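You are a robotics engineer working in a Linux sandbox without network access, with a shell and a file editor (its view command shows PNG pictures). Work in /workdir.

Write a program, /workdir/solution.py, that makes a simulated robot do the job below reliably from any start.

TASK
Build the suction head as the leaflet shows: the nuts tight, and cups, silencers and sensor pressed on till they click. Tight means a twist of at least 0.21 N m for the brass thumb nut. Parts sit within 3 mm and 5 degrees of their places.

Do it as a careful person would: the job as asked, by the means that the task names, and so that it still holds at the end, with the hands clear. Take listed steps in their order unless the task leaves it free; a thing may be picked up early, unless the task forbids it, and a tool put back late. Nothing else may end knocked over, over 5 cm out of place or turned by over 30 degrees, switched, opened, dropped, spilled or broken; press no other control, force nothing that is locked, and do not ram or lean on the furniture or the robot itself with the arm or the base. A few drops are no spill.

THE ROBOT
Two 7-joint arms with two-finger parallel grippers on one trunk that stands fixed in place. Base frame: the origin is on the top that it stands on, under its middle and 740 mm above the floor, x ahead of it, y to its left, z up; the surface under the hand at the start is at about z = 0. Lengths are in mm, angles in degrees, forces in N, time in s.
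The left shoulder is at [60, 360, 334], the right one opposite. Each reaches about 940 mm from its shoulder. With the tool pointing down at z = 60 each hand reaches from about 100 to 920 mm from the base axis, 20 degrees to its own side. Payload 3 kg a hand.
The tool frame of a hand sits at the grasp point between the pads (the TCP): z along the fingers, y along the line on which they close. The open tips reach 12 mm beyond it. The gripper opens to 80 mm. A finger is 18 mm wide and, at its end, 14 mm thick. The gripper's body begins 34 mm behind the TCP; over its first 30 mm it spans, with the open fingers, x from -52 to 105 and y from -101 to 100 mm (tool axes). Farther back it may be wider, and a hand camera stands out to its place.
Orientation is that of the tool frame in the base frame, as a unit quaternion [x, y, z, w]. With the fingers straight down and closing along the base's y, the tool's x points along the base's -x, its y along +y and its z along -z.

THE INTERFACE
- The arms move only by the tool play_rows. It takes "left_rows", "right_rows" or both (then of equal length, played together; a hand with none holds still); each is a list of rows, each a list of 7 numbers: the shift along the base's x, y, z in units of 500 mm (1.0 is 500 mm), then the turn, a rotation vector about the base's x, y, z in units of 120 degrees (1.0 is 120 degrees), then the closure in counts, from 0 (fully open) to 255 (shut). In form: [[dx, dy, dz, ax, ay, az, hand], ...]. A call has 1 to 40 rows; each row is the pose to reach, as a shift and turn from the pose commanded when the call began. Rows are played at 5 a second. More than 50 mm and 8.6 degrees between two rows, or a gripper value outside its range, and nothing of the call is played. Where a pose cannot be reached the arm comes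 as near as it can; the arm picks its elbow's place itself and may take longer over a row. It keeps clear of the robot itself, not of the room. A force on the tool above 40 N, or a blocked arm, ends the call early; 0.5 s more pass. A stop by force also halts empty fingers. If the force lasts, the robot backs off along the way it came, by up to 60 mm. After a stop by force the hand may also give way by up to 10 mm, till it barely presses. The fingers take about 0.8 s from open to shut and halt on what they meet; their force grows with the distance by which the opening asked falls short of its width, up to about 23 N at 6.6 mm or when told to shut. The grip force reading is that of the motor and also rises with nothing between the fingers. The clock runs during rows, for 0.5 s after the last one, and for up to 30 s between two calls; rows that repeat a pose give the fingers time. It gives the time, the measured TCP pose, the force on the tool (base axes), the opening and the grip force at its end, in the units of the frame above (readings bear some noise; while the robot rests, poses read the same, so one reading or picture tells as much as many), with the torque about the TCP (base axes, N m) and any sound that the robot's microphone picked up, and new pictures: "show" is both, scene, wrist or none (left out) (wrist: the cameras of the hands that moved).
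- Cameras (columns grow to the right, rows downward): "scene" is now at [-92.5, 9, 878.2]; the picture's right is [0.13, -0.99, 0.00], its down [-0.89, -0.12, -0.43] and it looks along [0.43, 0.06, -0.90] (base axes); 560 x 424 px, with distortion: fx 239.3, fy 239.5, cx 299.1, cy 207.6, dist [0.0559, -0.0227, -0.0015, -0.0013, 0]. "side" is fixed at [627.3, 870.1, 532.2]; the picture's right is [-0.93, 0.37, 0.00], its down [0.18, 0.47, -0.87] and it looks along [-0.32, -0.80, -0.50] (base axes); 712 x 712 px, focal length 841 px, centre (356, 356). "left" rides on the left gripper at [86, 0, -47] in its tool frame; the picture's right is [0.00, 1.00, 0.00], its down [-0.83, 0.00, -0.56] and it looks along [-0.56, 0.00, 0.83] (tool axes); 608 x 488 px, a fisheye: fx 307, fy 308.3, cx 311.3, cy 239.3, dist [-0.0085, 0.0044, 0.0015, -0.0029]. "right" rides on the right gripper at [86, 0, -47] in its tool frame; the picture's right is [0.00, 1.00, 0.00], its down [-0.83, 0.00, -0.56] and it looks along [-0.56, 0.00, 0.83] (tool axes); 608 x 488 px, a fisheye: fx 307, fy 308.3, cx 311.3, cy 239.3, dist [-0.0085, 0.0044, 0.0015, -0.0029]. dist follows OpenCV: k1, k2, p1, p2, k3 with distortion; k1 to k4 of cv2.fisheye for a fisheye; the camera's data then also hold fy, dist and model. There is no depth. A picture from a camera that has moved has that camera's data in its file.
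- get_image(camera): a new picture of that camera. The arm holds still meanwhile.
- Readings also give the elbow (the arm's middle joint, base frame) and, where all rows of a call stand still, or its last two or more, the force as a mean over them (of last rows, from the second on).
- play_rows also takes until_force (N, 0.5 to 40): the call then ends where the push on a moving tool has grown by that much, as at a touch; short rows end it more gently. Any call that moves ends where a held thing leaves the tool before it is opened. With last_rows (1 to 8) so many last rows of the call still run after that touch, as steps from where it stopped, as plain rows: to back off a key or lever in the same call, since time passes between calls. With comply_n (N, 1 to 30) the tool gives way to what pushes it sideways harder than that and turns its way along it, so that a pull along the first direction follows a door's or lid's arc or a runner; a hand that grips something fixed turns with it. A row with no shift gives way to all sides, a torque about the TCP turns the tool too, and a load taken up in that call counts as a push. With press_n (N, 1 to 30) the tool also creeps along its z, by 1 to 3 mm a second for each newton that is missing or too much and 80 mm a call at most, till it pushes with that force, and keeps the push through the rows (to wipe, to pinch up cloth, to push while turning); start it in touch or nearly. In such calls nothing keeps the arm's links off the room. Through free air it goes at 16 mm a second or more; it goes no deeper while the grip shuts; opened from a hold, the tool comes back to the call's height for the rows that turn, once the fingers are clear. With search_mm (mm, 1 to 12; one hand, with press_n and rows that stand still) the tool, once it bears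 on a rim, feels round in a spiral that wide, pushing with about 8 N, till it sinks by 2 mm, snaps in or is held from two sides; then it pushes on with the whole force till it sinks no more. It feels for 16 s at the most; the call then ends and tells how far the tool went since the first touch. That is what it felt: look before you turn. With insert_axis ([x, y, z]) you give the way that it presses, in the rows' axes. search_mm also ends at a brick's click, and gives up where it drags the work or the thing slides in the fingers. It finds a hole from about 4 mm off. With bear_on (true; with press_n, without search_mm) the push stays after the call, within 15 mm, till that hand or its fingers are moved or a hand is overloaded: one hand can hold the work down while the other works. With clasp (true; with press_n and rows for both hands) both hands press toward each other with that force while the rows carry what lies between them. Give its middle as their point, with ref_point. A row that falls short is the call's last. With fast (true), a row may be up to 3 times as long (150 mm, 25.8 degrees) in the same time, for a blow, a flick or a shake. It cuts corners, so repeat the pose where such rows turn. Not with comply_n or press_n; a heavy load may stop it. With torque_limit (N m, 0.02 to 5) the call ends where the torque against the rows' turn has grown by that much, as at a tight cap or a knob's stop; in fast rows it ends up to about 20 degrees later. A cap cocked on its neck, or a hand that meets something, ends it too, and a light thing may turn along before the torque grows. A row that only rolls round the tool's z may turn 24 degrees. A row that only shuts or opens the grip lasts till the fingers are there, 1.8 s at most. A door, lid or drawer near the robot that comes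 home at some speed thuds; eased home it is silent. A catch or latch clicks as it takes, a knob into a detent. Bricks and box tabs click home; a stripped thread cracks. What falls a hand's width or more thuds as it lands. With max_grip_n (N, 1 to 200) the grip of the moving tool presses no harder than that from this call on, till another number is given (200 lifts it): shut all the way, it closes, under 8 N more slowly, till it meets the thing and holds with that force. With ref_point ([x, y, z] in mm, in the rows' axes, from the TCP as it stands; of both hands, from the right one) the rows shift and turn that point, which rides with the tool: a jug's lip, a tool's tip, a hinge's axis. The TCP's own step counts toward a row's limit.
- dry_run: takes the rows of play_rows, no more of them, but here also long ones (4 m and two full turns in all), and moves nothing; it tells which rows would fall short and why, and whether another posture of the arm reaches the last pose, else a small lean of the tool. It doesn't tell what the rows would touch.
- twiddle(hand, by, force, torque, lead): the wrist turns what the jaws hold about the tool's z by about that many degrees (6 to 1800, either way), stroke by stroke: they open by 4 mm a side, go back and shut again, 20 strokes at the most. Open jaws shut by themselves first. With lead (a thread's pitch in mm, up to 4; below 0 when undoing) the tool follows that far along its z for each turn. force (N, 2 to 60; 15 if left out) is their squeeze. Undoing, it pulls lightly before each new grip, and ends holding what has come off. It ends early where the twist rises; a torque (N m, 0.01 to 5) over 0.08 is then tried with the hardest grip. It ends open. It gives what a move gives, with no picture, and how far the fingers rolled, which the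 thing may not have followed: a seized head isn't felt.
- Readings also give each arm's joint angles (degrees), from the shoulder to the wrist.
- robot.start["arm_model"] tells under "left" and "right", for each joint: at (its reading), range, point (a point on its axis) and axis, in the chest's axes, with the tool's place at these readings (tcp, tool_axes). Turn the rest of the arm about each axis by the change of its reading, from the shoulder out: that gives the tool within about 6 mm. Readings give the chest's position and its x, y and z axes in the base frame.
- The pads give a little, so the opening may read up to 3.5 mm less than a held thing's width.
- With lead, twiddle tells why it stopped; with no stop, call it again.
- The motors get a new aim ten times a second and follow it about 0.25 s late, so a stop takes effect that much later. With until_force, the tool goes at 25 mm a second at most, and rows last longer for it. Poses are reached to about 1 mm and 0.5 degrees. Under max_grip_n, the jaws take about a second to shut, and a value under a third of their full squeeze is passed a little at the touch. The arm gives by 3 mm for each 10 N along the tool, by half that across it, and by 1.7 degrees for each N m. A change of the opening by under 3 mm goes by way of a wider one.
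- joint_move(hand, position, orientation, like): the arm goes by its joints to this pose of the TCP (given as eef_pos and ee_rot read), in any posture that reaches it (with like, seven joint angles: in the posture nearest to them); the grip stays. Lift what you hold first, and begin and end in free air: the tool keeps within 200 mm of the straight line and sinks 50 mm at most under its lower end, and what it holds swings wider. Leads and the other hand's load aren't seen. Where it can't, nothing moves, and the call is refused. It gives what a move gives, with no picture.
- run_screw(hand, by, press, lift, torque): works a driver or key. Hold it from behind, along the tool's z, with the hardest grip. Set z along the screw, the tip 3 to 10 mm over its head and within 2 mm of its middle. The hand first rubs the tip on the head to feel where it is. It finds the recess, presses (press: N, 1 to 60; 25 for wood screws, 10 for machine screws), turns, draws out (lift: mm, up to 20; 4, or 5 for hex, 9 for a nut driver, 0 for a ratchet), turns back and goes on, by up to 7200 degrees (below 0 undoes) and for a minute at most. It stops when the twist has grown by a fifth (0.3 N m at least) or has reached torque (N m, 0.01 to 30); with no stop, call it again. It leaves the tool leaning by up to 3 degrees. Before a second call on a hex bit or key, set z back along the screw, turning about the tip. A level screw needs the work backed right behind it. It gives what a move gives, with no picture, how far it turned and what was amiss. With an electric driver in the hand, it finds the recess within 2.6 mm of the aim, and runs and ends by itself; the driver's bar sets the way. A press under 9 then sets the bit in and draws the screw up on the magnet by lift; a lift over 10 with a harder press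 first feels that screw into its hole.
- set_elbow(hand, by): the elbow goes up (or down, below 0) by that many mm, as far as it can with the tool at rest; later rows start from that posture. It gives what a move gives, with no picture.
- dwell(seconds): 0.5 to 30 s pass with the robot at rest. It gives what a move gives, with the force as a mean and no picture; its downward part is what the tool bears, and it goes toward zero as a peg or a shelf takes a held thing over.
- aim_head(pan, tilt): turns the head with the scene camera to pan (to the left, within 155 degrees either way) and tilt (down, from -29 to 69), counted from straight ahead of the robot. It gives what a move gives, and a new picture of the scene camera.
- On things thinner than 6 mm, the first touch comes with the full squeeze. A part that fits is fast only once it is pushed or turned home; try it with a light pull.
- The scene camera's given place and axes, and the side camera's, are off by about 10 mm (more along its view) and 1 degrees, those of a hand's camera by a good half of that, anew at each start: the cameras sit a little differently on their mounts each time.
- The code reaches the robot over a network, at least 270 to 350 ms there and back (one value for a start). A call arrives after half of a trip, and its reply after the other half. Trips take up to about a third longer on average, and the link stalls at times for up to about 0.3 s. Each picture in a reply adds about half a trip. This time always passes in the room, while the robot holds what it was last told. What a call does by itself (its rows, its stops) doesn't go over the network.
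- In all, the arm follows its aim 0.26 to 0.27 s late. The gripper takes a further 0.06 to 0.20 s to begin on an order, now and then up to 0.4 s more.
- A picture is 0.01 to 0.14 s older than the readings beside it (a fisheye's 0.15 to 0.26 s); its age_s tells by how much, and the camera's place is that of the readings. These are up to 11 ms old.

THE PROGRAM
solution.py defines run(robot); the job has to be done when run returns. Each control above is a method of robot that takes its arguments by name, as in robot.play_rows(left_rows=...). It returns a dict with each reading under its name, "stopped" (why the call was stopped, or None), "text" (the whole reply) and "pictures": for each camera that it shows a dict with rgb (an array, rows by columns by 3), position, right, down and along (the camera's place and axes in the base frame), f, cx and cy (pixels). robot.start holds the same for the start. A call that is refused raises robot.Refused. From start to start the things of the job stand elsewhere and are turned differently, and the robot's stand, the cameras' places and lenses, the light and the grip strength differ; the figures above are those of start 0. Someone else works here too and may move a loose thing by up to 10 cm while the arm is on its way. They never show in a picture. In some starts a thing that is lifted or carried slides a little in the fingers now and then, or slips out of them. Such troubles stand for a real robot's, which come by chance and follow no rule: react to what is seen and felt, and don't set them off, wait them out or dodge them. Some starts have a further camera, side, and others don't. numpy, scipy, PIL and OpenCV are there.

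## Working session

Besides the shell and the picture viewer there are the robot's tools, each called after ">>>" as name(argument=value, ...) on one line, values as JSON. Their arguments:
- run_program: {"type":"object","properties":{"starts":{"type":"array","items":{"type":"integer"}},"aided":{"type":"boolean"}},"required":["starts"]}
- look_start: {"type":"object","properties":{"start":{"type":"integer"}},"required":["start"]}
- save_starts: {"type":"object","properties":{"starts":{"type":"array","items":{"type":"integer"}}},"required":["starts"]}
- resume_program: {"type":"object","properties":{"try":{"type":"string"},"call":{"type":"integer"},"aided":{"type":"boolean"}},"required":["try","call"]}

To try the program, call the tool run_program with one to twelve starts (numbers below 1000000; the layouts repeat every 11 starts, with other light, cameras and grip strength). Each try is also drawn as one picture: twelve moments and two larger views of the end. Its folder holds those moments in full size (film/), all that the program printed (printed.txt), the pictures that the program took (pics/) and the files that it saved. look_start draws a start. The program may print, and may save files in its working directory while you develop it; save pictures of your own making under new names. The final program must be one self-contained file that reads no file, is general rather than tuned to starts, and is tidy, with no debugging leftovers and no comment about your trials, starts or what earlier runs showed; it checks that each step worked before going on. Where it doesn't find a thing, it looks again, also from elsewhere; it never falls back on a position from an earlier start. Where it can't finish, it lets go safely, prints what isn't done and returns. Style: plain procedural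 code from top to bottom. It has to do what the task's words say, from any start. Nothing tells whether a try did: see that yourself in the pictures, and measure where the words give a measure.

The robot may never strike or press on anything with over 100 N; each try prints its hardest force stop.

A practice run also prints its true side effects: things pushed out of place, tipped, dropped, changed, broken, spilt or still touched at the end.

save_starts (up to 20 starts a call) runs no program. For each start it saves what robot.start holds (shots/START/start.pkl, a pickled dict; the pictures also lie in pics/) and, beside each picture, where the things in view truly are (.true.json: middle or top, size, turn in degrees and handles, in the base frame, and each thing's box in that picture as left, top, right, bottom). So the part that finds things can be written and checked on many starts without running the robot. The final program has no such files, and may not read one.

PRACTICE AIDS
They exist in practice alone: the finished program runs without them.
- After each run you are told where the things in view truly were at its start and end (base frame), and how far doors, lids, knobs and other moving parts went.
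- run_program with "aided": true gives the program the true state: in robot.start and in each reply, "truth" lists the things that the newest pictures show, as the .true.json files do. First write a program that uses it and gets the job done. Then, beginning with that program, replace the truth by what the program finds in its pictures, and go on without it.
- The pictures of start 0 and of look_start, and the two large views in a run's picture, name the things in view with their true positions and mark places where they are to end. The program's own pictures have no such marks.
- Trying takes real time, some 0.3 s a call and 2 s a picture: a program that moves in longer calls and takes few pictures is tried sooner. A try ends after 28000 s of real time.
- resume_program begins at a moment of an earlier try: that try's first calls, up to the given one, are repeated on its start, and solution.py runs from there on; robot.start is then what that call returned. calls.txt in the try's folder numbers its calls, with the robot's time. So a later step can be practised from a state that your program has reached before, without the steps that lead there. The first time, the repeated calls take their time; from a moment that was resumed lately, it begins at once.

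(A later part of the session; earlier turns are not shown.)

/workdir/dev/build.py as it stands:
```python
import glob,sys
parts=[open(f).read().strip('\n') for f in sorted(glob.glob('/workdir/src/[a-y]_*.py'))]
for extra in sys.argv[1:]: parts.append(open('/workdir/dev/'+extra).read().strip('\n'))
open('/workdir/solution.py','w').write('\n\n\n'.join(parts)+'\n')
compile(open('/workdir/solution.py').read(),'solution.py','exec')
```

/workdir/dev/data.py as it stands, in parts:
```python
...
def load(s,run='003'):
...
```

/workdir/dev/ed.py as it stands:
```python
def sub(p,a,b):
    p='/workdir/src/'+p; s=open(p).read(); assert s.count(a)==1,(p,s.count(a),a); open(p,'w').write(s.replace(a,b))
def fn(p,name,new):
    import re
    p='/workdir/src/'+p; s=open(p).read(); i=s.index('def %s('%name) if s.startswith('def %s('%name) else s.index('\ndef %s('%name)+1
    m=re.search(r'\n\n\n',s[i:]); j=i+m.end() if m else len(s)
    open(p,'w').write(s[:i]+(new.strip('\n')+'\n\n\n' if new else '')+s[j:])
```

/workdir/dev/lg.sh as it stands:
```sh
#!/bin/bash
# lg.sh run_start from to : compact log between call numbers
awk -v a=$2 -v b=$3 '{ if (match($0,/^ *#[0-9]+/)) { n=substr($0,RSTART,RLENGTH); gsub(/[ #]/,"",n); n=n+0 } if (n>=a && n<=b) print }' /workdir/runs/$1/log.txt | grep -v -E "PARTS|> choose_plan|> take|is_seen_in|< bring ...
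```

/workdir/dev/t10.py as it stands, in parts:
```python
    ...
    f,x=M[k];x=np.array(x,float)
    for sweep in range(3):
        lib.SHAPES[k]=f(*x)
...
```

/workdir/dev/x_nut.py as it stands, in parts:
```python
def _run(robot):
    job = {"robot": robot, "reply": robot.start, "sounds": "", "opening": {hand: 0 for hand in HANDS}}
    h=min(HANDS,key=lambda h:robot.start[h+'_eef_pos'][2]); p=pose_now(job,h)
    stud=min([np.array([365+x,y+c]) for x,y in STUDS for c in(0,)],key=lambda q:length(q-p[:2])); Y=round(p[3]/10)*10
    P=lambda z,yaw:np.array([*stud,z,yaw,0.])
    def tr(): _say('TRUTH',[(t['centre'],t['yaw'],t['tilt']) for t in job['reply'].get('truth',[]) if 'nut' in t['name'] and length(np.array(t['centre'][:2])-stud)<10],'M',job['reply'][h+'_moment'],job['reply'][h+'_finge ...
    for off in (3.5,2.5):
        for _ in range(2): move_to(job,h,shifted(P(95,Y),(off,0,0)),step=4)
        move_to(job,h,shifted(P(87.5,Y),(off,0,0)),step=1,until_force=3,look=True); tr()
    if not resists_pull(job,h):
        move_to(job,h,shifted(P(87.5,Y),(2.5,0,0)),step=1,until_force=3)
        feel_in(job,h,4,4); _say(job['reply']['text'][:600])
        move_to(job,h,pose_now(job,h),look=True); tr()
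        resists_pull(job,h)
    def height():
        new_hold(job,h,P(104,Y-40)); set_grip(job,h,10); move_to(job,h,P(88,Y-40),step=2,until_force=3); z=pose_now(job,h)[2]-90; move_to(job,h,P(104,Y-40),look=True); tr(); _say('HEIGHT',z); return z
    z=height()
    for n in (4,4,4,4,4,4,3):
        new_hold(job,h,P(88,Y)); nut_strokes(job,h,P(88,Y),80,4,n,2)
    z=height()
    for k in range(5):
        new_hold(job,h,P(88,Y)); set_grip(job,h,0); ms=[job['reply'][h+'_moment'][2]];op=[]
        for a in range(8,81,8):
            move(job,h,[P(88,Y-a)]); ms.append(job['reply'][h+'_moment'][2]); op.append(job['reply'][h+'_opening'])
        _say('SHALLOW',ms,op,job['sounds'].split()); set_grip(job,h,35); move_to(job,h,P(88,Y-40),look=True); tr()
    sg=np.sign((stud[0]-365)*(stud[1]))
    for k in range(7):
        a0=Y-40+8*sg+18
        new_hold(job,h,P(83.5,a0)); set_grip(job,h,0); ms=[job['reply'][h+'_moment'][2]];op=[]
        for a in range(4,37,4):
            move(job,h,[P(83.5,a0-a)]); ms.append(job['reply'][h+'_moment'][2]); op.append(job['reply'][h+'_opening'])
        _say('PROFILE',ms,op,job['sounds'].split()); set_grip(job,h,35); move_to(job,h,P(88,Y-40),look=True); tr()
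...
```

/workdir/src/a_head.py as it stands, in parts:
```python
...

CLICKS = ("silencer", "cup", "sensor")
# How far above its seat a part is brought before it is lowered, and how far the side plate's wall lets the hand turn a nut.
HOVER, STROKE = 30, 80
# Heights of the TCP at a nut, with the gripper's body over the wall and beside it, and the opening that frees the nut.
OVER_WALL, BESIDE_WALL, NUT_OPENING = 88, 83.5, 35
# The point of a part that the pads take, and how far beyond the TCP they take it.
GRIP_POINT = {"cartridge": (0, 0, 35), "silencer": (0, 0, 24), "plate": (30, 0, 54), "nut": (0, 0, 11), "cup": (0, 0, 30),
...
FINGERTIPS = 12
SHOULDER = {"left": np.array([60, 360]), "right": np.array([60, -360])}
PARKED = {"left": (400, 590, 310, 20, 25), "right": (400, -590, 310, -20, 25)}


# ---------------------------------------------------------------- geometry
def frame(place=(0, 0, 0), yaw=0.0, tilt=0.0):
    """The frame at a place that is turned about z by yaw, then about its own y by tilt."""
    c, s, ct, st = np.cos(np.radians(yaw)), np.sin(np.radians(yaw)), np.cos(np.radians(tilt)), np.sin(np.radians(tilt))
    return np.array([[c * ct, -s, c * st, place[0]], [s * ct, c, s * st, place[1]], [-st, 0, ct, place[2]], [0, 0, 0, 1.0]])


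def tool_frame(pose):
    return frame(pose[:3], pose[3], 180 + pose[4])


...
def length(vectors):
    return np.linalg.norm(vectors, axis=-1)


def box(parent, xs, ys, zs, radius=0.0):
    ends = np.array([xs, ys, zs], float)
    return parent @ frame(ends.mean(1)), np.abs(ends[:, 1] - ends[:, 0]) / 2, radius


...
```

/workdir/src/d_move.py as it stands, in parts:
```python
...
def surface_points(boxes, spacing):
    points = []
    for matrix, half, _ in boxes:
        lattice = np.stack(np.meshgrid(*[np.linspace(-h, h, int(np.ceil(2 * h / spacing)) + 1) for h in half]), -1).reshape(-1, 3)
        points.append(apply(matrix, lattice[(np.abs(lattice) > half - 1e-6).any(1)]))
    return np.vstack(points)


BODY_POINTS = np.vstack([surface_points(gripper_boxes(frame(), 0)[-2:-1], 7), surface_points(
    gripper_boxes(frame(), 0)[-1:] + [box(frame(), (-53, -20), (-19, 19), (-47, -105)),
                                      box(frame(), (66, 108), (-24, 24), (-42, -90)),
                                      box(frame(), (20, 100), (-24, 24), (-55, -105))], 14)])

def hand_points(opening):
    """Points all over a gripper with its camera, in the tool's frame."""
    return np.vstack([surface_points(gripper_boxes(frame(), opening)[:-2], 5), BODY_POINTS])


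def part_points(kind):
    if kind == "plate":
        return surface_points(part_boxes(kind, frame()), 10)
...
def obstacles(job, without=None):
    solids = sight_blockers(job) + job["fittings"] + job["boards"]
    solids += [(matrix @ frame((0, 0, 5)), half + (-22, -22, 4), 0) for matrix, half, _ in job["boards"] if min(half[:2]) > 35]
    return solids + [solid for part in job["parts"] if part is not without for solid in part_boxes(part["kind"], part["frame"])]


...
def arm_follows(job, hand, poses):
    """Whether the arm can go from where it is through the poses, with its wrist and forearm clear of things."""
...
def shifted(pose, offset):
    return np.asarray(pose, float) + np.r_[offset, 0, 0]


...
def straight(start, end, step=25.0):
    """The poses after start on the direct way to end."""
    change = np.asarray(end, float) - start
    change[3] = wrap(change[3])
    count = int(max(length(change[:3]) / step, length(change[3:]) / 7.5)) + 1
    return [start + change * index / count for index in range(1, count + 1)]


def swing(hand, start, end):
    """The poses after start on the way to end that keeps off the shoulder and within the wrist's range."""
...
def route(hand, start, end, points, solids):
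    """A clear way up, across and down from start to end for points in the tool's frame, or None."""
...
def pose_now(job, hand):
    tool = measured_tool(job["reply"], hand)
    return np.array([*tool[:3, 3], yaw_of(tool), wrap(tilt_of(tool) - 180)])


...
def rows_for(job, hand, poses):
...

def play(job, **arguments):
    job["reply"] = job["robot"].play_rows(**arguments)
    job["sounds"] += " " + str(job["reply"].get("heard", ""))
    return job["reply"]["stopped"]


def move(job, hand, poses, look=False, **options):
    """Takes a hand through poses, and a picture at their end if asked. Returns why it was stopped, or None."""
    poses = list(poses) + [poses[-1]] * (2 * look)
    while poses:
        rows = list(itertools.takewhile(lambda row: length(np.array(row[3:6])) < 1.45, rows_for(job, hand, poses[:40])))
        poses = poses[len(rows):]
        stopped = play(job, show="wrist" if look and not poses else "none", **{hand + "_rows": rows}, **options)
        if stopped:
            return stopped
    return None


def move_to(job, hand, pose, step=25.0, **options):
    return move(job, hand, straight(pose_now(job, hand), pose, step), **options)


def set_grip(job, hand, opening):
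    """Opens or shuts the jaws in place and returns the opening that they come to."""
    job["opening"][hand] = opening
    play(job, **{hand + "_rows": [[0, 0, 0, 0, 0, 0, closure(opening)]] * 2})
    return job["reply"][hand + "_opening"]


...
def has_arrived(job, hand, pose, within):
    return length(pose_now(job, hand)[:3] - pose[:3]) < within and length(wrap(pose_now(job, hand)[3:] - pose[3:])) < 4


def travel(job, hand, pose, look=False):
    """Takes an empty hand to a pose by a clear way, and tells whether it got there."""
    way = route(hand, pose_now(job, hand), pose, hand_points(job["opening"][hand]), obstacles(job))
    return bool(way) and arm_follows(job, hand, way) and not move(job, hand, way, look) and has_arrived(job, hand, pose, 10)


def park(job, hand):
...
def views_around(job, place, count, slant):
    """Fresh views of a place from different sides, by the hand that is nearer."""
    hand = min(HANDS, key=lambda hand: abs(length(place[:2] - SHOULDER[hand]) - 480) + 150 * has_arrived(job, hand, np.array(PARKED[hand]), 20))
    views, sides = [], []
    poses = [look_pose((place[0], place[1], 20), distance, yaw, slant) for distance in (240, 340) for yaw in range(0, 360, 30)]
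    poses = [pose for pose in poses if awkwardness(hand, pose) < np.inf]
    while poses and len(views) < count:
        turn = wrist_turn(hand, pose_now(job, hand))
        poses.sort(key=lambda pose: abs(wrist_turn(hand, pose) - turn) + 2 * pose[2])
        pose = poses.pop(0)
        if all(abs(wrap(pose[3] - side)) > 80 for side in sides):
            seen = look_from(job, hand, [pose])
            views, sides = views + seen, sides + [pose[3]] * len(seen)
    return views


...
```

```bash
cd /workdir && dev/lg.sh 016_start7 0 70 220 | grep -v "^ *File\|~~~" | head -90
```

```text
#1 t358 l 5 [337.3 115.6 94.6] -50.2 -0.2 op 25.1 F [-0.1 -0.3 -0.6] 
#2 t359 l 1 [335.8 116.4 94.5] -50.2 0.4 op 25.1 F [0.4 0.6 0.0] 
#3 t361 l 10 {uf: 3} [335.9 115.6 90.8] -49.9 0.1 op 25.1 F [0.2 0.5 0.1] row 6: FORCE PIC
TRUTH [([336.0 116.0 79.0] -163.0 0)] M [-0.01 -0.03 0.0] 44.7
#4 t363 l 2 [336.0 115.9 95.2] -49.8 0.2 op 25.1 F [0.3 -0.5 -1.3] 
#5 t364 l 1 [335.6 116.0 94.9] -50.4 -0.3 op 25.1 F [0.2 0.4 -0.6] 
#6 t366 l 10 {uf: 3} [335.6 115.6 90.8] -50.1 -0.2 op 25.1 F [0.5 -1.0 0.3] row 7: FORCE PIC
TRUTH [([336.0 116.0 79.0] -163.0 0)] M [0.0 0.01 0.02] 43.6
#7 t368 l 6 {uf: 3} [335.0 116.5 94.2] -50.1 -0.3 op 25.1 F [-0.5 0.2 -0.3] 
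< resists_pull False 
#8 t370 l 7 {uf: 3} [333.7 115.1 90.1] -50.1 -0.2 op 25.1 F [-3.1 -2.1 -5.7] row 6: FORCE 
#9 t383 l 10 {p: 4 s: 4} [333.6 115.5 90.0] -49.9 -1.2 op 25.1 F [0.2 -0.6 -0.2] row 10: SANK [-0.6 0.4 0.0] 
time_s: 382.6
left_eef_pos: [333.6 115.5 90.0]
left_ee_rot: [0.422 0.907 0.001 0.012]
left_ft_force: [0.2 -0.6 -0.2]
left_mean force: [-0.25 -0.71 4.48]
left_moment: [-0.04 0.04 0.02]
left_opening: 25.1
left_finger_force: 43.8
left_joint angles: [-67.3 -8.0 115.9 161.6 26.1 15.1 -26.3]
left_elbow: [92.7 256.4 641.9]
right_eef_pos: [399.1 -588.8 309.5]
right_ee_rot: [0.166 0.962 0.038 -0.215]
right_ft_force: [-0.1 0.5 -0.5]
right_mean force: [0.04 0.06 0.04]
right_moment: [0.0 -0.01 0.03]
right_opening: 12.6
right_finger_force: 0.0
right_joint angles: [-115.2 -35.
#10 t384 l 3 [333.7 115.6 90.0] -50.1 -1.3 op 25.1 F [0.1 -0.4 0.7] PIC
TRUTH [([333.0 116.0 78.0] -163.0 1)] M [-0.01 0.0 0.0] 43.7
#11 t386 l 6 {uf: 3} [334.6 115.8 93.8] -49.9 -1.3 op 25.1 F [1.4 -0.4 -0.8] 
< resists_pull False 
#12 t388 l 2 [334.5 115.7 93.8] -49.9 -1.3 op 35.3 F [0.2 0.2 0.8] 
#13 t390 l 7 [332.1 115.8 104.0] -90.1 0.0 op 35.3 F [-0.3 0.5 -0.3] 
#14 t392 l 2 [332.1 115.8 104.0] -89.8 0.1 op 10.3 F [0.8 0.0 0.0] 
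#15 t393 l 9 {uf: 3} [332.7 115.5 97.9] -89.8 0.1 op 10.3 F [0.1 0.0 2.5] row 5: the force on the tool passed its limit a 
#16 t395 l 3 [332.6 116.4 103.1] -89.8 0.0 op 10.3 F [0.3 0.8 -0.1] PIC
TRUTH [([333.0 116.0 77.0] -163.0 0)] M [-0.03 0.03 0.01] 0.1
HEIGHT 7.900000000000006
#17 t397 l 2 [332.6 116.4 103.1] -89.8 0.1 op 35.5 F [-0.1 0.4 0.2] 
#18 t400 l 9 [333.0 116.5 88.5] -50.1 -0.4 op 35.5 F [0.0 -0.1 -0.4] 
#19 t411 l 35 {tl: 2} [332.3 115.1 87.7] -130.6 0.6 op 26.5 F [-5.3 1.2 1.2] 
#20 t412 l 2 [332.3 115.1 87.7] -130.6 0.6 op 34.6 F [0.3 -0.3 0.1] 
#21 t416 l 12 [334.5 116.4 88.3] -49.5 -0.3 op 34.6 F [0.7 0.3 0.4] 
#22 t427 l 35 {tl: 2} [333.2 116.1 87.8] -129.8 0.2 op 26.6 F [0.0 0.1 0.2] 
#23 t428 l 2 [333.2 116.1 87.8] -129.8 0.1 op 35.5 F [-0.6 0.7 0.3] 
#24 t432 l 12 [332.7 116.0 87.8] -50.1 -0.0 op 35.5 F [0.0 0.0 0.9] 
#25 t442 l 35 {tl: 2} [333.0 115.9 88.4] -129.9 0.2 op 26.0 F [0.8 0.0 -0.3] 
#26 t443 l 2 [332.9 115.9 88.4] -129.9 0.2 op 34.7 F [0.0 1.5 -0.6] 
#27 t447 l 12 [332.1 116.2 88.5] -49.9 -0.2 op 34.7 F [-0.7 -0.9 -0.6] 
#28 t457 l 35 {tl: 2} [332.8 115.6 87.6] -130.7 0.3 op 26.1 F [-3.8 0.8 0.7] 
#29 t459 l 2 [332.8 115.6 87.6] -130.7 0.3 op 35.1 F [0.3 0.7 0.3] 
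#30 t462 l 12 [333.6 115.3 88.3] -49.5 -0.3 op 35.1 F [0.8 -0.7 -0.2] 
#31 t473 l 35 {tl: 2} [333.1 116.2 88.0] -130.1 0.3 op 25.9 F [-0.3 -0.3 0.6] 
#32 t475 l 2 [333.1 116.2 88.0] -129.9 0.3 op 35.1 F [-0.6 0.3 -0.3] 
#33 t478 l 12 [333.8 117.2 87.9] -49.8 -0.1 op 35.1 F [0.0 0.0 -0.2] 
#34 t489 l 35 {tl: 2} [332.8 115.7 88.4] -130.1 0.3 op 26.0 F [2.4 -0.2 0.1] 
#35 t490 l 2 [332.6 115.7 88.2] -130.1 0.1 op 35.0 F [0.4 0.1 -0.1] 
#36 t494 l 12 [332.5 116.1 87.8] -50.1 -0.3 op 35.0 F [-0.9 0.3 0.1] 
#37 t502 l 25 {tl: 2} [332.7 115.7 88.7] -130.1 0.0 op 24.9 F [0.3 -0.3 0.4] 
#38 t503 l 2 [332.7 115.7 88.6] -130.0 0.0 op 34.9 F [0.0 0.3 -0.5] 
#39 t505 l 7 [333.0 115.7 103.7] -89.8 0.0 op 34.9 F [-0.1 -0.1 0.6] 
#40 t507 l 2 [333.1 115.8 103.6] -90.0 0.1 op 9.9 F [0.6 0.9 0.5] 
#41 t510 l 8 {uf: 3} [333.7 115.6 90.6] -90.0 0.1 op 9.9 F [0.0 1.2 0.3] row 8: FORCE 
#42 t511 l 3 [332.2 116.5 103.8] -90.1 -0.0 op 9.9 F [0.4 -0.5 -0.1] PIC
TRUTH [([333.0 116.0 70.0] -107.0 0)] M [0.0 -0.02 0.03] 0.0
HEIGHT 0.5999999999999943
#43 t513 l 2 [332.3 116.5 103.8] -90.1 -0.0 op 34.8 F [0.0 -0.2 -0.7] 
#44 t516 l 9 [333.0 115.9 88.4] -50.1 -0.1 op 34.8 F [-0.4 -0.5 0.8] 
#45 t517 l 2 [332.8 116.0 88.2] -50.2 -0.0 op 25.8 F [-2.4 2.1 3.2] 
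#46 t518 l 1 [332.9 116.0 88.1] -57.9 0.1 op 25.8 F [-6.9 0.4 4.5] 
#47 t519 l 1 [333.1 115.8 88.2] -66.0 0.1 op 25.0 F [-5.2 0.3 3.2] 
#48 t520 l 1 [333.1 115.8 88.2] -73.9 0.0 op 25.0 F [-4.7 -0.1 -0.1] 
#49 t521 l 1 [333.0 115.8 88.2] -82.0 0.0 op 25.0 F [0.3 -0.5 -0.8] 
#50 t522 l 1 [333.0 115.8 88.2] -89.8 -0.2 op 25.0 F [0.9 -3.2 0.3] 
#51 t523 l 1 [333.0 115.9 88.1] -98.1 -0.3 op 25.0 F [-2.3 -1.6 3.9] 
#52 t524 l 1 [333.0 115.8 88.1] -105.9 0.1 op 25.0 F [-4.9 -3.6 4.5] 
#53 t526 l 1 [333.0 115.8 88.0] -114.1 0.1 op 25.0 F [-4.2 -2.7 4.7] 
#54 t526 l 1 [333.0 115.8 88.0] -121.8 0.0 op 25.0 F [-4.9 -2.3 5.7] 
#55 t528 l 1 [333.0 115.9 88.0] -129.4 -0.3 op 25.0 F [-4.4 -1.4 5.0] 
SHALLOW [-0.02 0.0 -0.01 0.0 0.06 0.03 -0.04 0.01 0.09 0.23 0.27] [25.8 25.0 25.0 25.0 25.0 25.0 25.0 25.0 25.0 25.0] []
#56 t530 l 2 [333.0 116.0 87.9] -129.4 -0.3 op 34.7 F [1.0 0.7 -0.5] 
#57 t532 l 8 [333.1 117.5 87.3] -90.6 0.6 op 34.7 F [0.3 0.1 -0.1] PIC
TRUTH [([333.0 116.0 70.0] 164.0 0)] M [0.03 0.0 0.01] 0.1
#58 t534 l 2 [333.1 117.5 87.3] -90.6 0.6 op 34.7 F [-0.4 0.8 0.2] 
#59 t536 l 7 [333.9 115.6 87.8] -50.1 -0.5 op 34.7 F [0.2 0.5 -0.2] 
#60 t537 l 2 [333.6 115.5 87.7] -50.1 -0.4 op 26.3 F [1.8 -0.4 0.0] 
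#61 t538 l 1 [333.1 115.7 87.7] -57.0 -0.0 op 26.4 F [3.1 -1.1 -0.1] 
```

```bash
cd /workdir && tail -8 runs/016_start7/calls.txt | cut -c1-160; python - <<'EOF'
s=open('/workdir/dev/x_nut.py').read()
a=s.index('    for off in (3.5'); b=s.index('    def height')
s=s[:a]+s[b:]
a=s.index('    z=height()'); b=s.index('    for k in range(5)')
s=s[:a]+s[b:]
s=s.replace("Y=round(p[3]/10)*10","Y=-50").replace('range(8,81,8)','range(6,81,6)').replace('range(5)','range(3)').replace("move(job,h,[P(88,Y-a)])","move_to(job,h,P(88,Y-a))")
open('/workdir/dev/x_nut.py','w').write(s)
EOF
python dev/build.py x_log.py x_nut.py
```

```text
170 533.5 s play_rows
171 535.8 s play_rows
172 537.2 s play_rows
173 538.2 s play_rows
174 540.0 s play_rows
175 541.4 s play_rows
176 542.4 s play_rows
177 543.6 s play_rows
```

>>> resume_program(try="016_start7", call=169, aided=true)

```text
start 7: the program ran to its end; ended at 801 s after 176 calls; force stops 2, the hardest at 42 N; side effects: none; picture: runs/017_start7/film.png
truly, at the start (base frame, mm): slotted side plate middle [370.0, 131.0, 31.0], turned 89.0 degrees; slotted side plate middle [126.0, -227.0, 31.0], turned 18.0 degrees; ejector cartridge middle [261.0, -119.0, 21.0], turned -35.0 degrees; ejector cartridge middle [534.0, -371.0, 21.0], turned 15.0 degrees; suction cup middle [574.0, 286.0, 17.0], turned 55.0 degrees; suction cup middle [436.0, 237.0, 17.0], turned 158.0 degrees; suction cup middle [358.0, 479.0, 17.0], turned -137.0 degrees; suction cup middle [192.0, 102.0, 17.0], turned 67.0 degrees; suction cup middle [64.0, 238.0, 17.0], turned -77.0 degrees; suction cup middle [473.0, 173.0, 17.0], turned 16.0 degrees; brass thumb nut middle [266.0, 485.0, 8.0], turned -82.0 degrees; brass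 thumb nut middle [138.0, 5.0, 8.0], turned 9.0 degrees; brass thumb nut middle [220.0, 16.0, 8.0], turned -89.0 degrees; brass thumb nut middle [208.0, -436.0, 8.0], turned -83.0 degrees; silencer middle [268.0, -173.0, 17.0], turned -76.0 degrees; silencer middle [448.0, -133.0, 17.0], turned 63.0 degrees
truly, at the end (base frame, mm): slotted side plate middle [366.0, -129.0, 89.0], turned -90.0 degrees; slotted side plate middle [365.0, 127.0, 89.0], turned 90.0 degrees; suction cup middle [574.0, 286.0, 17.0], turned 55.0 degrees; suction cup middle [436.0, 237.0, 17.0], turned 158.0 degrees; suction cup middle [358.0, 479.0, 17.0], turned -137.0 degrees; suction cup middle [192.0, 102.0, 17.0], turned 67.0 degrees; suction cup middle [64.0, 238.0, 17.0], turned -77.0 degrees; suction cup middle [473.0, 173.0, 17.0], turned 16.0 degrees; brass thumb nut middle [333.0, 116.0, 70.0], turned 143.0 degrees; brass thumb nut middle [138.0, 5.0, 8.0], turned 9.0 degrees; brass thumb nut middle [220.0, 16.0, 8.0], turned -89.0 degrees; brass thumb nut middle [208.0, -436.0, 8.0], turned -83.0 degrees; silencer middle [453.0, -30.0, 81.0], turned -76.0 degrees; silencer middle [453.0, 30.0, 81.0], turned 94.0 degrees; carton sensor middle [240.0, -58.0, 23.0], turned -132.0 degrees; peg board middle [340.0, 355.0, 8.0], turned -90.0 degrees
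```

```bash
cd /workdir; grep -E "TRUTH|HEIGHT|PROFILE|SHALLOW|^\[|crack" runs/017_start7/log.txt | cut -c1-300
```

```text
SHALLOW [0.15, 0.58, 0.05, 0.03, -0.06, -0.18, -0.26, 0.42, 0.39, 0.23, 0.1, 0.01, -0.1, -0.26] [26.2, 26.6, 26.6, 26.3, 25.9, 25.2, 25.1, 25.8, 26.4, 26.7, 26.7, 26.4, 25.6] []
TRUTH [([333.0, 116.0, 70.0], 158.0, 0)] M [0.03, 0.02, -0.04] 0.0
SHALLOW [0.08, 0.67, 0.15, 0.16, -0.04, -0.15, -0.29, -0.23, 0.43, 0.36, 0.32, 0.11, -0.04, 0.0] [25.5, 26.4, 26.8, 26.7, 26.3, 26.0, 25.0, 25.2, 25.7, 26.6, 26.4, 26.4, 26.4] []
TRUTH [([333.0, 116.0, 70.0], 152.0, 0)] M [0.01, 0.01, 0.0] 0.1
SHALLOW [-0.11, 0.5, 0.38, 0.18, 0.14, -0.07, -0.17, -0.24, 0.43, 0.63, 0.51, 0.38, 0.24, -0.1] [25.1, 26.1, 26.5, 26.5, 26.0, 25.9, 25.2, 24.9, 25.6, 26.5, 26.4, 26.4, 26.2] []
TRUTH [([333.0, 116.0, 70.0], 151.0, 0)] M [0.03, -0.01, 0.02] 0.1
PROFILE [0.06, 0.14, 0.07, -0.15, 0.24, 0.65, 0.62, 0.56, 0.44, 0.46] [26.7, 26.2, 25.5, 25.5, 25.6, 26.4, 26.7, 26.9, 27.2] []
TRUTH [([333.0, 116.0, 70.0], 150.0, 0)] M [0.03, -0.01, 0.01] 0.1
PROFILE [-0.06, 0.15, -0.02, -0.1, -0.21, 0.61, 0.66, 0.6, 0.53, 0.45] [26.9, 26.5, 25.7, 25.4, 25.3, 26.1, 26.6, 26.6, 27.1] []
TRUTH [([333.0, 116.0, 70.0], 149.0, 0)] M [0.02, 0.01, 0.0] 0.1
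PROFILE [0.17, 0.23, 0.13, -0.07, -0.3, 0.49, 0.7, 0.66, 0.52, 0.39] [26.7, 26.4, 26.1, 25.3, 25.2, 25.3, 26.3, 26.7, 26.8] []
TRUTH [([333.0, 116.0, 70.0], 148.0, 0)] M [0.04, 0.02, 0.01] 0.1
PROFILE [-0.08, 0.2, 0.14, 0.05, -0.06, 0.27, 0.76, 0.69, 0.62, 0.14] [26.7, 26.2, 25.7, 25.1, 25.0, 25.4, 26.0, 26.3, 26.4] []
TRUTH [([333.0, 116.0, 70.0], 147.0, 0)] M [0.01, -0.01, 0.03] 0.1
PROFILE [-0.22, 0.22, 0.16, 0.02, -0.12, 0.11, 0.69, 0.53, 0.55, 0.48] [27.0, 26.7, 26.3, 25.3, 25.3, 25.4, 26.2, 26.6, 26.8] []
TRUTH [([333.0, 116.0, 70.0], 146.0, 0)] M [-0.03, 0.01, -0.04] 0.2
PROFILE [-0.1, 0.32, 0.22, 0.09, 0.03, 0.12, 0.61, 0.71, 0.68, 0.64] [26.5, 26.3, 26.1, 25.7, 25.2, 25.1, 25.3, 26.0, 26.8] []
TRUTH [([333.0, 116.0, 70.0], 145.0, 0)] M [0.03, 0.03, 0.0] 0.0
PROFILE [-0.11, 0.17, 0.18, 0.07, -0.04, -0.12, 0.36, 0.7, 0.47, 0.55] [27.1, 26.5, 26.5, 25.8, 25.6, 25.0, 25.2, 26.1, 26.3] []
TRUTH [([333.0, 116.0, 70.0], 144.0, 0)] M [-0.02, 0.0, -0.04] 0.1
TRUTH [([333.0, 116.0, 70.0], 144.0, 0)] M [-0.02, -0.01, -0.01] 0.0
HEIGHT 0.5
[]
TRUTH [([333.0, 116.0, 70.0], 144.0, 0)] M [-0.04, 0.0, 0.02] 0.1
HEIGHT 0.4000000000000057
[]
TRUTH [([333.0, 116.0, 70.0], 143.0, 0)] M [0.04, 0.02, 0.01] 0.1
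HEIGHT 0.5999999999999943
[]
```

```bash
cd /workdir && cp -r src src_bak1 && PYTHONPATH=dev python - <<'EOF'
from ed import *
sub('a_head.py','''CLICKS = ("silencer", "cup", "sensor")
''','''CLICKS = ("silencer", "cup", "sensor")
# How far above its seat a part first meets the head.
ENTRY = {"cartridge": 22, "silencer": 20, "plate": 14, "nut": 10, "cup": 12, "sensor": 15}
# The length of a stud's thread, how far one stroke takes a nut down it, and the twist (N m) that is asked for.
THREAD, ADVANCE, TIGHT = 7.5, 0.267, 0.21
''')
sub('a_head.py','''"right": (400, -590, 310, -20, 25)}
''','''"right": (400, -590, 310, -20, 25)}
EASY_POSTURE = {"left": [-11, -8, -20, 127, -7, 84, -8], "right": [-16, -7, -15, 127, -7, 84, -9]}
''')
fn('d_move.py','hand_points','''
def hand_points(opening):
    """Points all over a gripper with its tapered fingers and its camera, in the tool's frame."""
    finger = surface_points([box(frame(), (-9.5, 9.5), (0, 26), (FINGERTIPS, -34))], 5)
    finger[:, 1] = opening / 2 + finger[:, 1] * np.interp(finger[:, 2], (-24, 10), (1, 14 / 26))
    return np.vstack([finger, finger * (1, -1, 1), BODY_POINTS])
''')
fn('d_move.py','play','''
def play(job, **arguments):
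    try:
        job["reply"] = job["robot"].play_rows(**arguments)
    except job["robot"].Refused as refusal:
        return "refused: %s" % refusal
    job["sounds"] += " " + str(job["reply"].get("heard", ""))
    return job["reply"]["stopped"]
''')
fn('d_move.py','move','''
def move(job, hand, poses, look=False, **options):
    """Takes a hand through poses, and a picture at their end if asked. Returns why it was stopped, or None."""
    poses = list(poses) + [poses[-1]] * (2 * look)
    while True:
        poses = straight(pose_now(job, hand), poses[0], 45) + poses[1:]
        rows = list(itertools.takewhile(lambda row: length(np.array(row[3:6])) < 1.45, rows_for(job, hand, poses[:40])))
        last, poses = poses[len(rows) - 1], poses[len(rows):]
        stopped = play(job, show="wrist" if look and not poses else "none", **{hand + "_rows": rows}, **options)
        if stopped or not has_arrived(job, hand, last, 12):
            return stopped or "fell short"
        if not poses:
            return None
''')
sub('d_move.py','''def set_grip(job''','''def settle(job, hand, pose):
    """Feels its way to a pose nearby, and makes up for what the arm misses it by. Returns why it was stopped, or None."""
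    for _ in range(3):
        stopped = move_to(job, hand, pose, step=4, until_force=4)
        if stopped or has_arrived(job, hand, pose, 0.9):
            break
    return stopped


def set_grip(job''')
fn('d_move.py','travel','''
def travel(job, hand, pose, look=False):
    """Takes an empty hand to a pose by a clear way, and tells whether it got there."""
    way = route(hand, pose_now(job, hand), pose, hand_points(job["opening"][hand]), obstacles(job))
    return bool(way) and arm_follows(job, hand, way) and not move(job, hand, way, look)
''')
fn('d_move.py','park','''
def is_parked(job, hand):
    return has_arrived(job, hand, np.array(PARKED[hand]), 20)


def park(job, hand):
    """Takes a hand out of the way, and unwinds its arm."""
    parked = np.array(PARKED[hand], float)
    if not is_parked(job, hand) and not travel(job, hand, parked):
        here = pose_now(job, hand)
        move_to(job, hand, shifted(here, (0, 0, max(320 - here[2], 0))), until_force=10)
        if pose_now(job, hand)[2] > 250:
            move(job, hand, swing(hand, pose_now(job, hand), parked))
    if pose_now(job, hand)[2] > 250 and length(np.subtract(job["reply"][hand + "_joint angles"], EASY_POSTURE[hand])) > 60:
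        try:
            job["reply"] = job["robot"].joint_move(hand=hand, position=parked[:3].tolist(), like=EASY_POSTURE[hand],
                                                   orientation=Rotation.from_matrix(tool_frame(parked)[:3, :3]).as_quat().tolist())
        except job["robot"].Refused:
            pass
''')
import re
for f in ('d_move.py','e_plan.py'):
    s=open('/workdir/src/'+f).read()
    s=s.replace('* has_arrived(job, hand, np.array(PARKED[hand]), 20)','* is_parked(job, hand)')
    open('/workdir/src/'+f,'w').write(s)
EOF
python - <<'EOF'
import pickle,numpy as np
for s in (3,11,4,9,7,8):
    C=pickle.load(open(f'/workdir/runs/014_start{s}/calls.pkl','rb'))
    seen=set()
    for n,name,kw,r in C:
        for h,y in (('left',590),('right',-590)):
            if h+'_eef_pos' in r and np.linalg.norm(np.array(r[h+'_eef_pos'])-(400,y,310))<15:
                j=tuple(np.round(r[h+'_joint angles']).astype(int).tolist())
                if (h,j) not in seen: seen.add((h,j)); print(s,n,h,j)
EOF
```

```text
3 2 left (-10, -8, -20, 128, -7, 84, -8)
3 2 right (-15, -8, -16, 128, -7, 84, -9)
3 3 right (-15, -7, -16, 128, -7, 84, -9)
3 8 left (-46, -7, 14, 128, -4, 84, -12)
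3 22 right (-49, -8, 17, 128, -3, 84, -11)
3 24 right (-49, -8, 16, 128, -3, 84, -11)
3 29 right (-48, -8, 16, 128, -3, 84, -11)
3 40 left (-62, -8, 29, 128, -2, 84, -13)
3 63 right (-88, -12, 54, 127, 3, 84, -17)
3 65 right (-88, -12, 54, 127, 3, 84, -18)
3 73 right (-88, -12, 54, 127, 2, 84, -18)
3 81 left (-60, -8, 28, 128, -2, 84, -12)
3 81 right (-88, -12, 54, 127, 2, 84, -17)
3 83 left (-60, -8, 28, 127, -2, 84, -13)
3 90 right (-70, -9, 37, 128, 0, 84, -14)
3 163 right (-70, -9, 36, 128, 0, 84, -14)
3 200 left (-93, -14, 58, 128, 4, 84, -20)
3 200 right (-69, -9, 36, 128, 0, 84, -14)
3 202 left (-93, -14, 59, 128, 4, 84, -19)
3 205 left (-93, -14, 58, 128, 4, 84, -19)
3 242 left (-92, -14, 58, 128, 4, 84, -19)
3 290 right (-140, 19, 113, 126, -18, 88, 3)
3 293 right (-140, 19, 113, 127, -18, 88, 3)
3 307 left (-28, -7, -3, 127, -5, 84, -10)
3 309 left (-28, -7, -3, 128, -5, 84, -10)
3 314 right (-140, 20, 113, 127, -18, 87, 4)
3 316 right (-140, 20, 113, 127, -19, 87, 4)
3 345 right (-140, 20, 113, 127, -19, 88, 4)
3 357 right (-139, 20, 113, 127, -19, 88, 4)
3 383 right (-139, 21, 113, 127, -19, 88, 4)
3 384 right (-139, 21, 112, 127, -19, 88, 4)
3 412 left (-23, -7, -8, 128, -6, 84, -9)
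3 412 right (-139, 21, 112, 127, -19, 88, 5)
11 2 left (-16, -7, -15, 127, -7, 84, -9)
11 2 right (-5, -7, -26, 127, -8, 85, -7)
11 8 left (-52, -7, 20, 127, -3, 84, -12)
11 46 right (-18, -7, -13, 128, -6, 84, -9)
11 56 left (-39, -8, 6, 128, -4, 84, -11)
11 58 left (-38, -8, 7, 128, -5, 84, -11)
11 64 left (-38, -8, 6, 128, -5, 84, -11)
11 83 right (-8, -7, -23, 127, -7, 84, -8)
11 93 right (-8, -8, -23, 127, -7, 84, -8)
11 185 left (-114, -32, 74, 126, 18, 88, -33)
11 210 left (-114, -31, 74, 126, 18, 88, -33)
11 239 left (-114, -31, 74, 126, 18, 87, -33)
11 253 left (-113, -31, 74, 126, 18, 87, -33)
11 257 left (-113, -31, 74, 126, 18, 87, -32)
11 273 right (-25, -8, -6, 128, -6, 84, -10)
11 343 left (-27, -7, -5, 128, -5, 84, -10)
11 368 left (-108, -24, 70, 128, 13, 85, -28)
4 2 left (-19, -8, -12, 128, -6, 84, -9)
4 2 right (-7, -8, -24, 128, -8, 84, -8)
4 3 right (-7, -8, -24, 128, -7, 84, -8)
4 8 left (-41, -7, 9, 127, -4, 84, -11)
4 14 right (-54, -7, 21, 127, -3, 85, -12)
4 23 left (-42, -7, 9, 128, -4, 84, -11)
4 25 left (-42, -7, 9, 127, -4, 84, -11)
4 36 right (-71, -9, 37, 128, -1, 84, -14)
4 66 right (-23, -7, -8, 127, -6, 84, -9)
4 79 right (-23, -7, -9, 127, -6, 84, -9)
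4 91 left (-70, -9, 36, 127, 0, 84, -14)
4 99 left (-69, -9, 36, 127, 0, 84, -14)
4 213 left (-68, -9, 36, 127, 0, 84, -14)
4 217 left (-68, -9, 35, 127, 0, 84, -14)
4 246 right (-13, -8, -18, 127, -7, 84, -8)
4 300 left (-93, -14, 58, 128, 5, 84, -19)
4 304 left (-92, -14, 58, 128, 5, 84, -19)
4 314 right (53, -36, -74, 125, -30, 94, 15)
4 315 right (53, -36, -74, 126, -30, 94, 15)
4 321 left (4, -9, -34, 128, -9, 84, -6)
9 2 left (-7, -8, -24, 127, -7, 85, -8)
9 2 right (-21, -7, -10, 127, -6, 85, -9)
9 8 left (-52, -8, 19, 128, -3, 84, -12)
9 15 left (-51, -8, 19, 128, -3, 84, -12)
9 22 right (-51, -8, 18, 128, -3, 84, -12)
9 29 right (-50, -8, 18, 128, -3, 84, -12)
9 48 left (-49, -7, 17, 128, -3, 84, -12)
9 82 right (-74, -9, 41, 128, 0, 84, -15)
9 91 left (-48, -7, 15, 127, -4, 84, -12)
9 164 left (-47, -7, 15, 127, -4, 84, -12)
9 192 right (-45, -7, 12, 128, -4, 84, -12)
9 197 right (-44, -7, 12, 128, -4, 84, -12)
9 213 left (-125, 40, 105, 125, -32, 96, 18)
9 215 left (-126, 40, 105, 125, -32, 96, 18)
9 286 right (-36, -7, 4, 127, -5, 84, -11)
9 298 right (-35, -7, 4, 127, -5, 84, -11)
9 367 left (-124, 44, 105, 125, -35, 98, 20)
9 397 left (-124, 43, 105, 125, -35, 98, 20)
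9 434 right (-65, -8, 32, 127, -2, 84, -13)
9 443 left (-121, 50, 105, 124, -39, 101, 25)
7 2 left (-11, -7, -20, 127, -7, 84, -8)
7 2 right (-15, -7, -16, 127, -7, 84, -8)
7 8 left (-45, -7, 13, 128, -4, 84, -11)
7 76 left (-44, -7, 13, 128, -4, 84, -11)
7 77 right (-116, -36, 74, 127, 21, 89, -37)
7 80 right (-115, -36, 74, 127, 21, 89, -37)
7 114 right (-115, -35, 74, 127, 21, 89, -37)
7 125 right (-115, -35, 74, 127, 21, 89, -36)
7 176 right (-115, -35, 74, 127, 20, 89, -36)
7 177 right (-115, -35, 74, 127, 21, 88, -36)
7 178 right (-115, -35, 74, 127, 20, 88, -36)
7 191 right (-115, -34, 74, 127, 20, 88, -36)
8 2 left (-10, -7, -21, 127, -7, 85, -8)
8 2 right (-11, -7, -20, 127, -7, 84, -9)
8 5 right (-11, -7, -20, 127, -7, 84, -8)
8 8 left (-64, -8, 31, 128, -2, 84, -14)
8 15 left (-63, -8, 31, 128, -2, 84, -14)
8 30 right (-28, -7, -4, 127, -5, 84, -10)
8 40 left (-98, -17, 62, 128, 6, 84, -22)
8 54 left (-97, -17, 62, 128, 6, 84, -22)
8 63 left (-97, -16, 62, 128, 6, 84, -22)
8 87 right (20, -12, -49, 128, -12, 85, -3)
8 106 right (19, -12, -49, 128, -12, 85, -3)
8 114 right (19, -12, -48, 128, -12, 85, -3)
8 198 left (-16, -7, -16, 127, -6, 84, -9)
8 200 left (-16, -8, -16, 127, -6, 84, -9)
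8 285 right (-6, -8, -25, 127, -8, 84, -8)
8 333 left (-4, -8, -27, 128, -8, 85, -7)
8 335 left (-3, -8, -27, 128, -8, 85, -7)
8 346 left (-4, -8, -27, 128, -8, 84, -7)
8 346 right (4, -8, -35, 127, -9, 85, -6)
8 348 right (4, -9, -35, 127, -9, 85, -6)
8 355 left (4, -8, -35, 127, -8, 85, -7)
```

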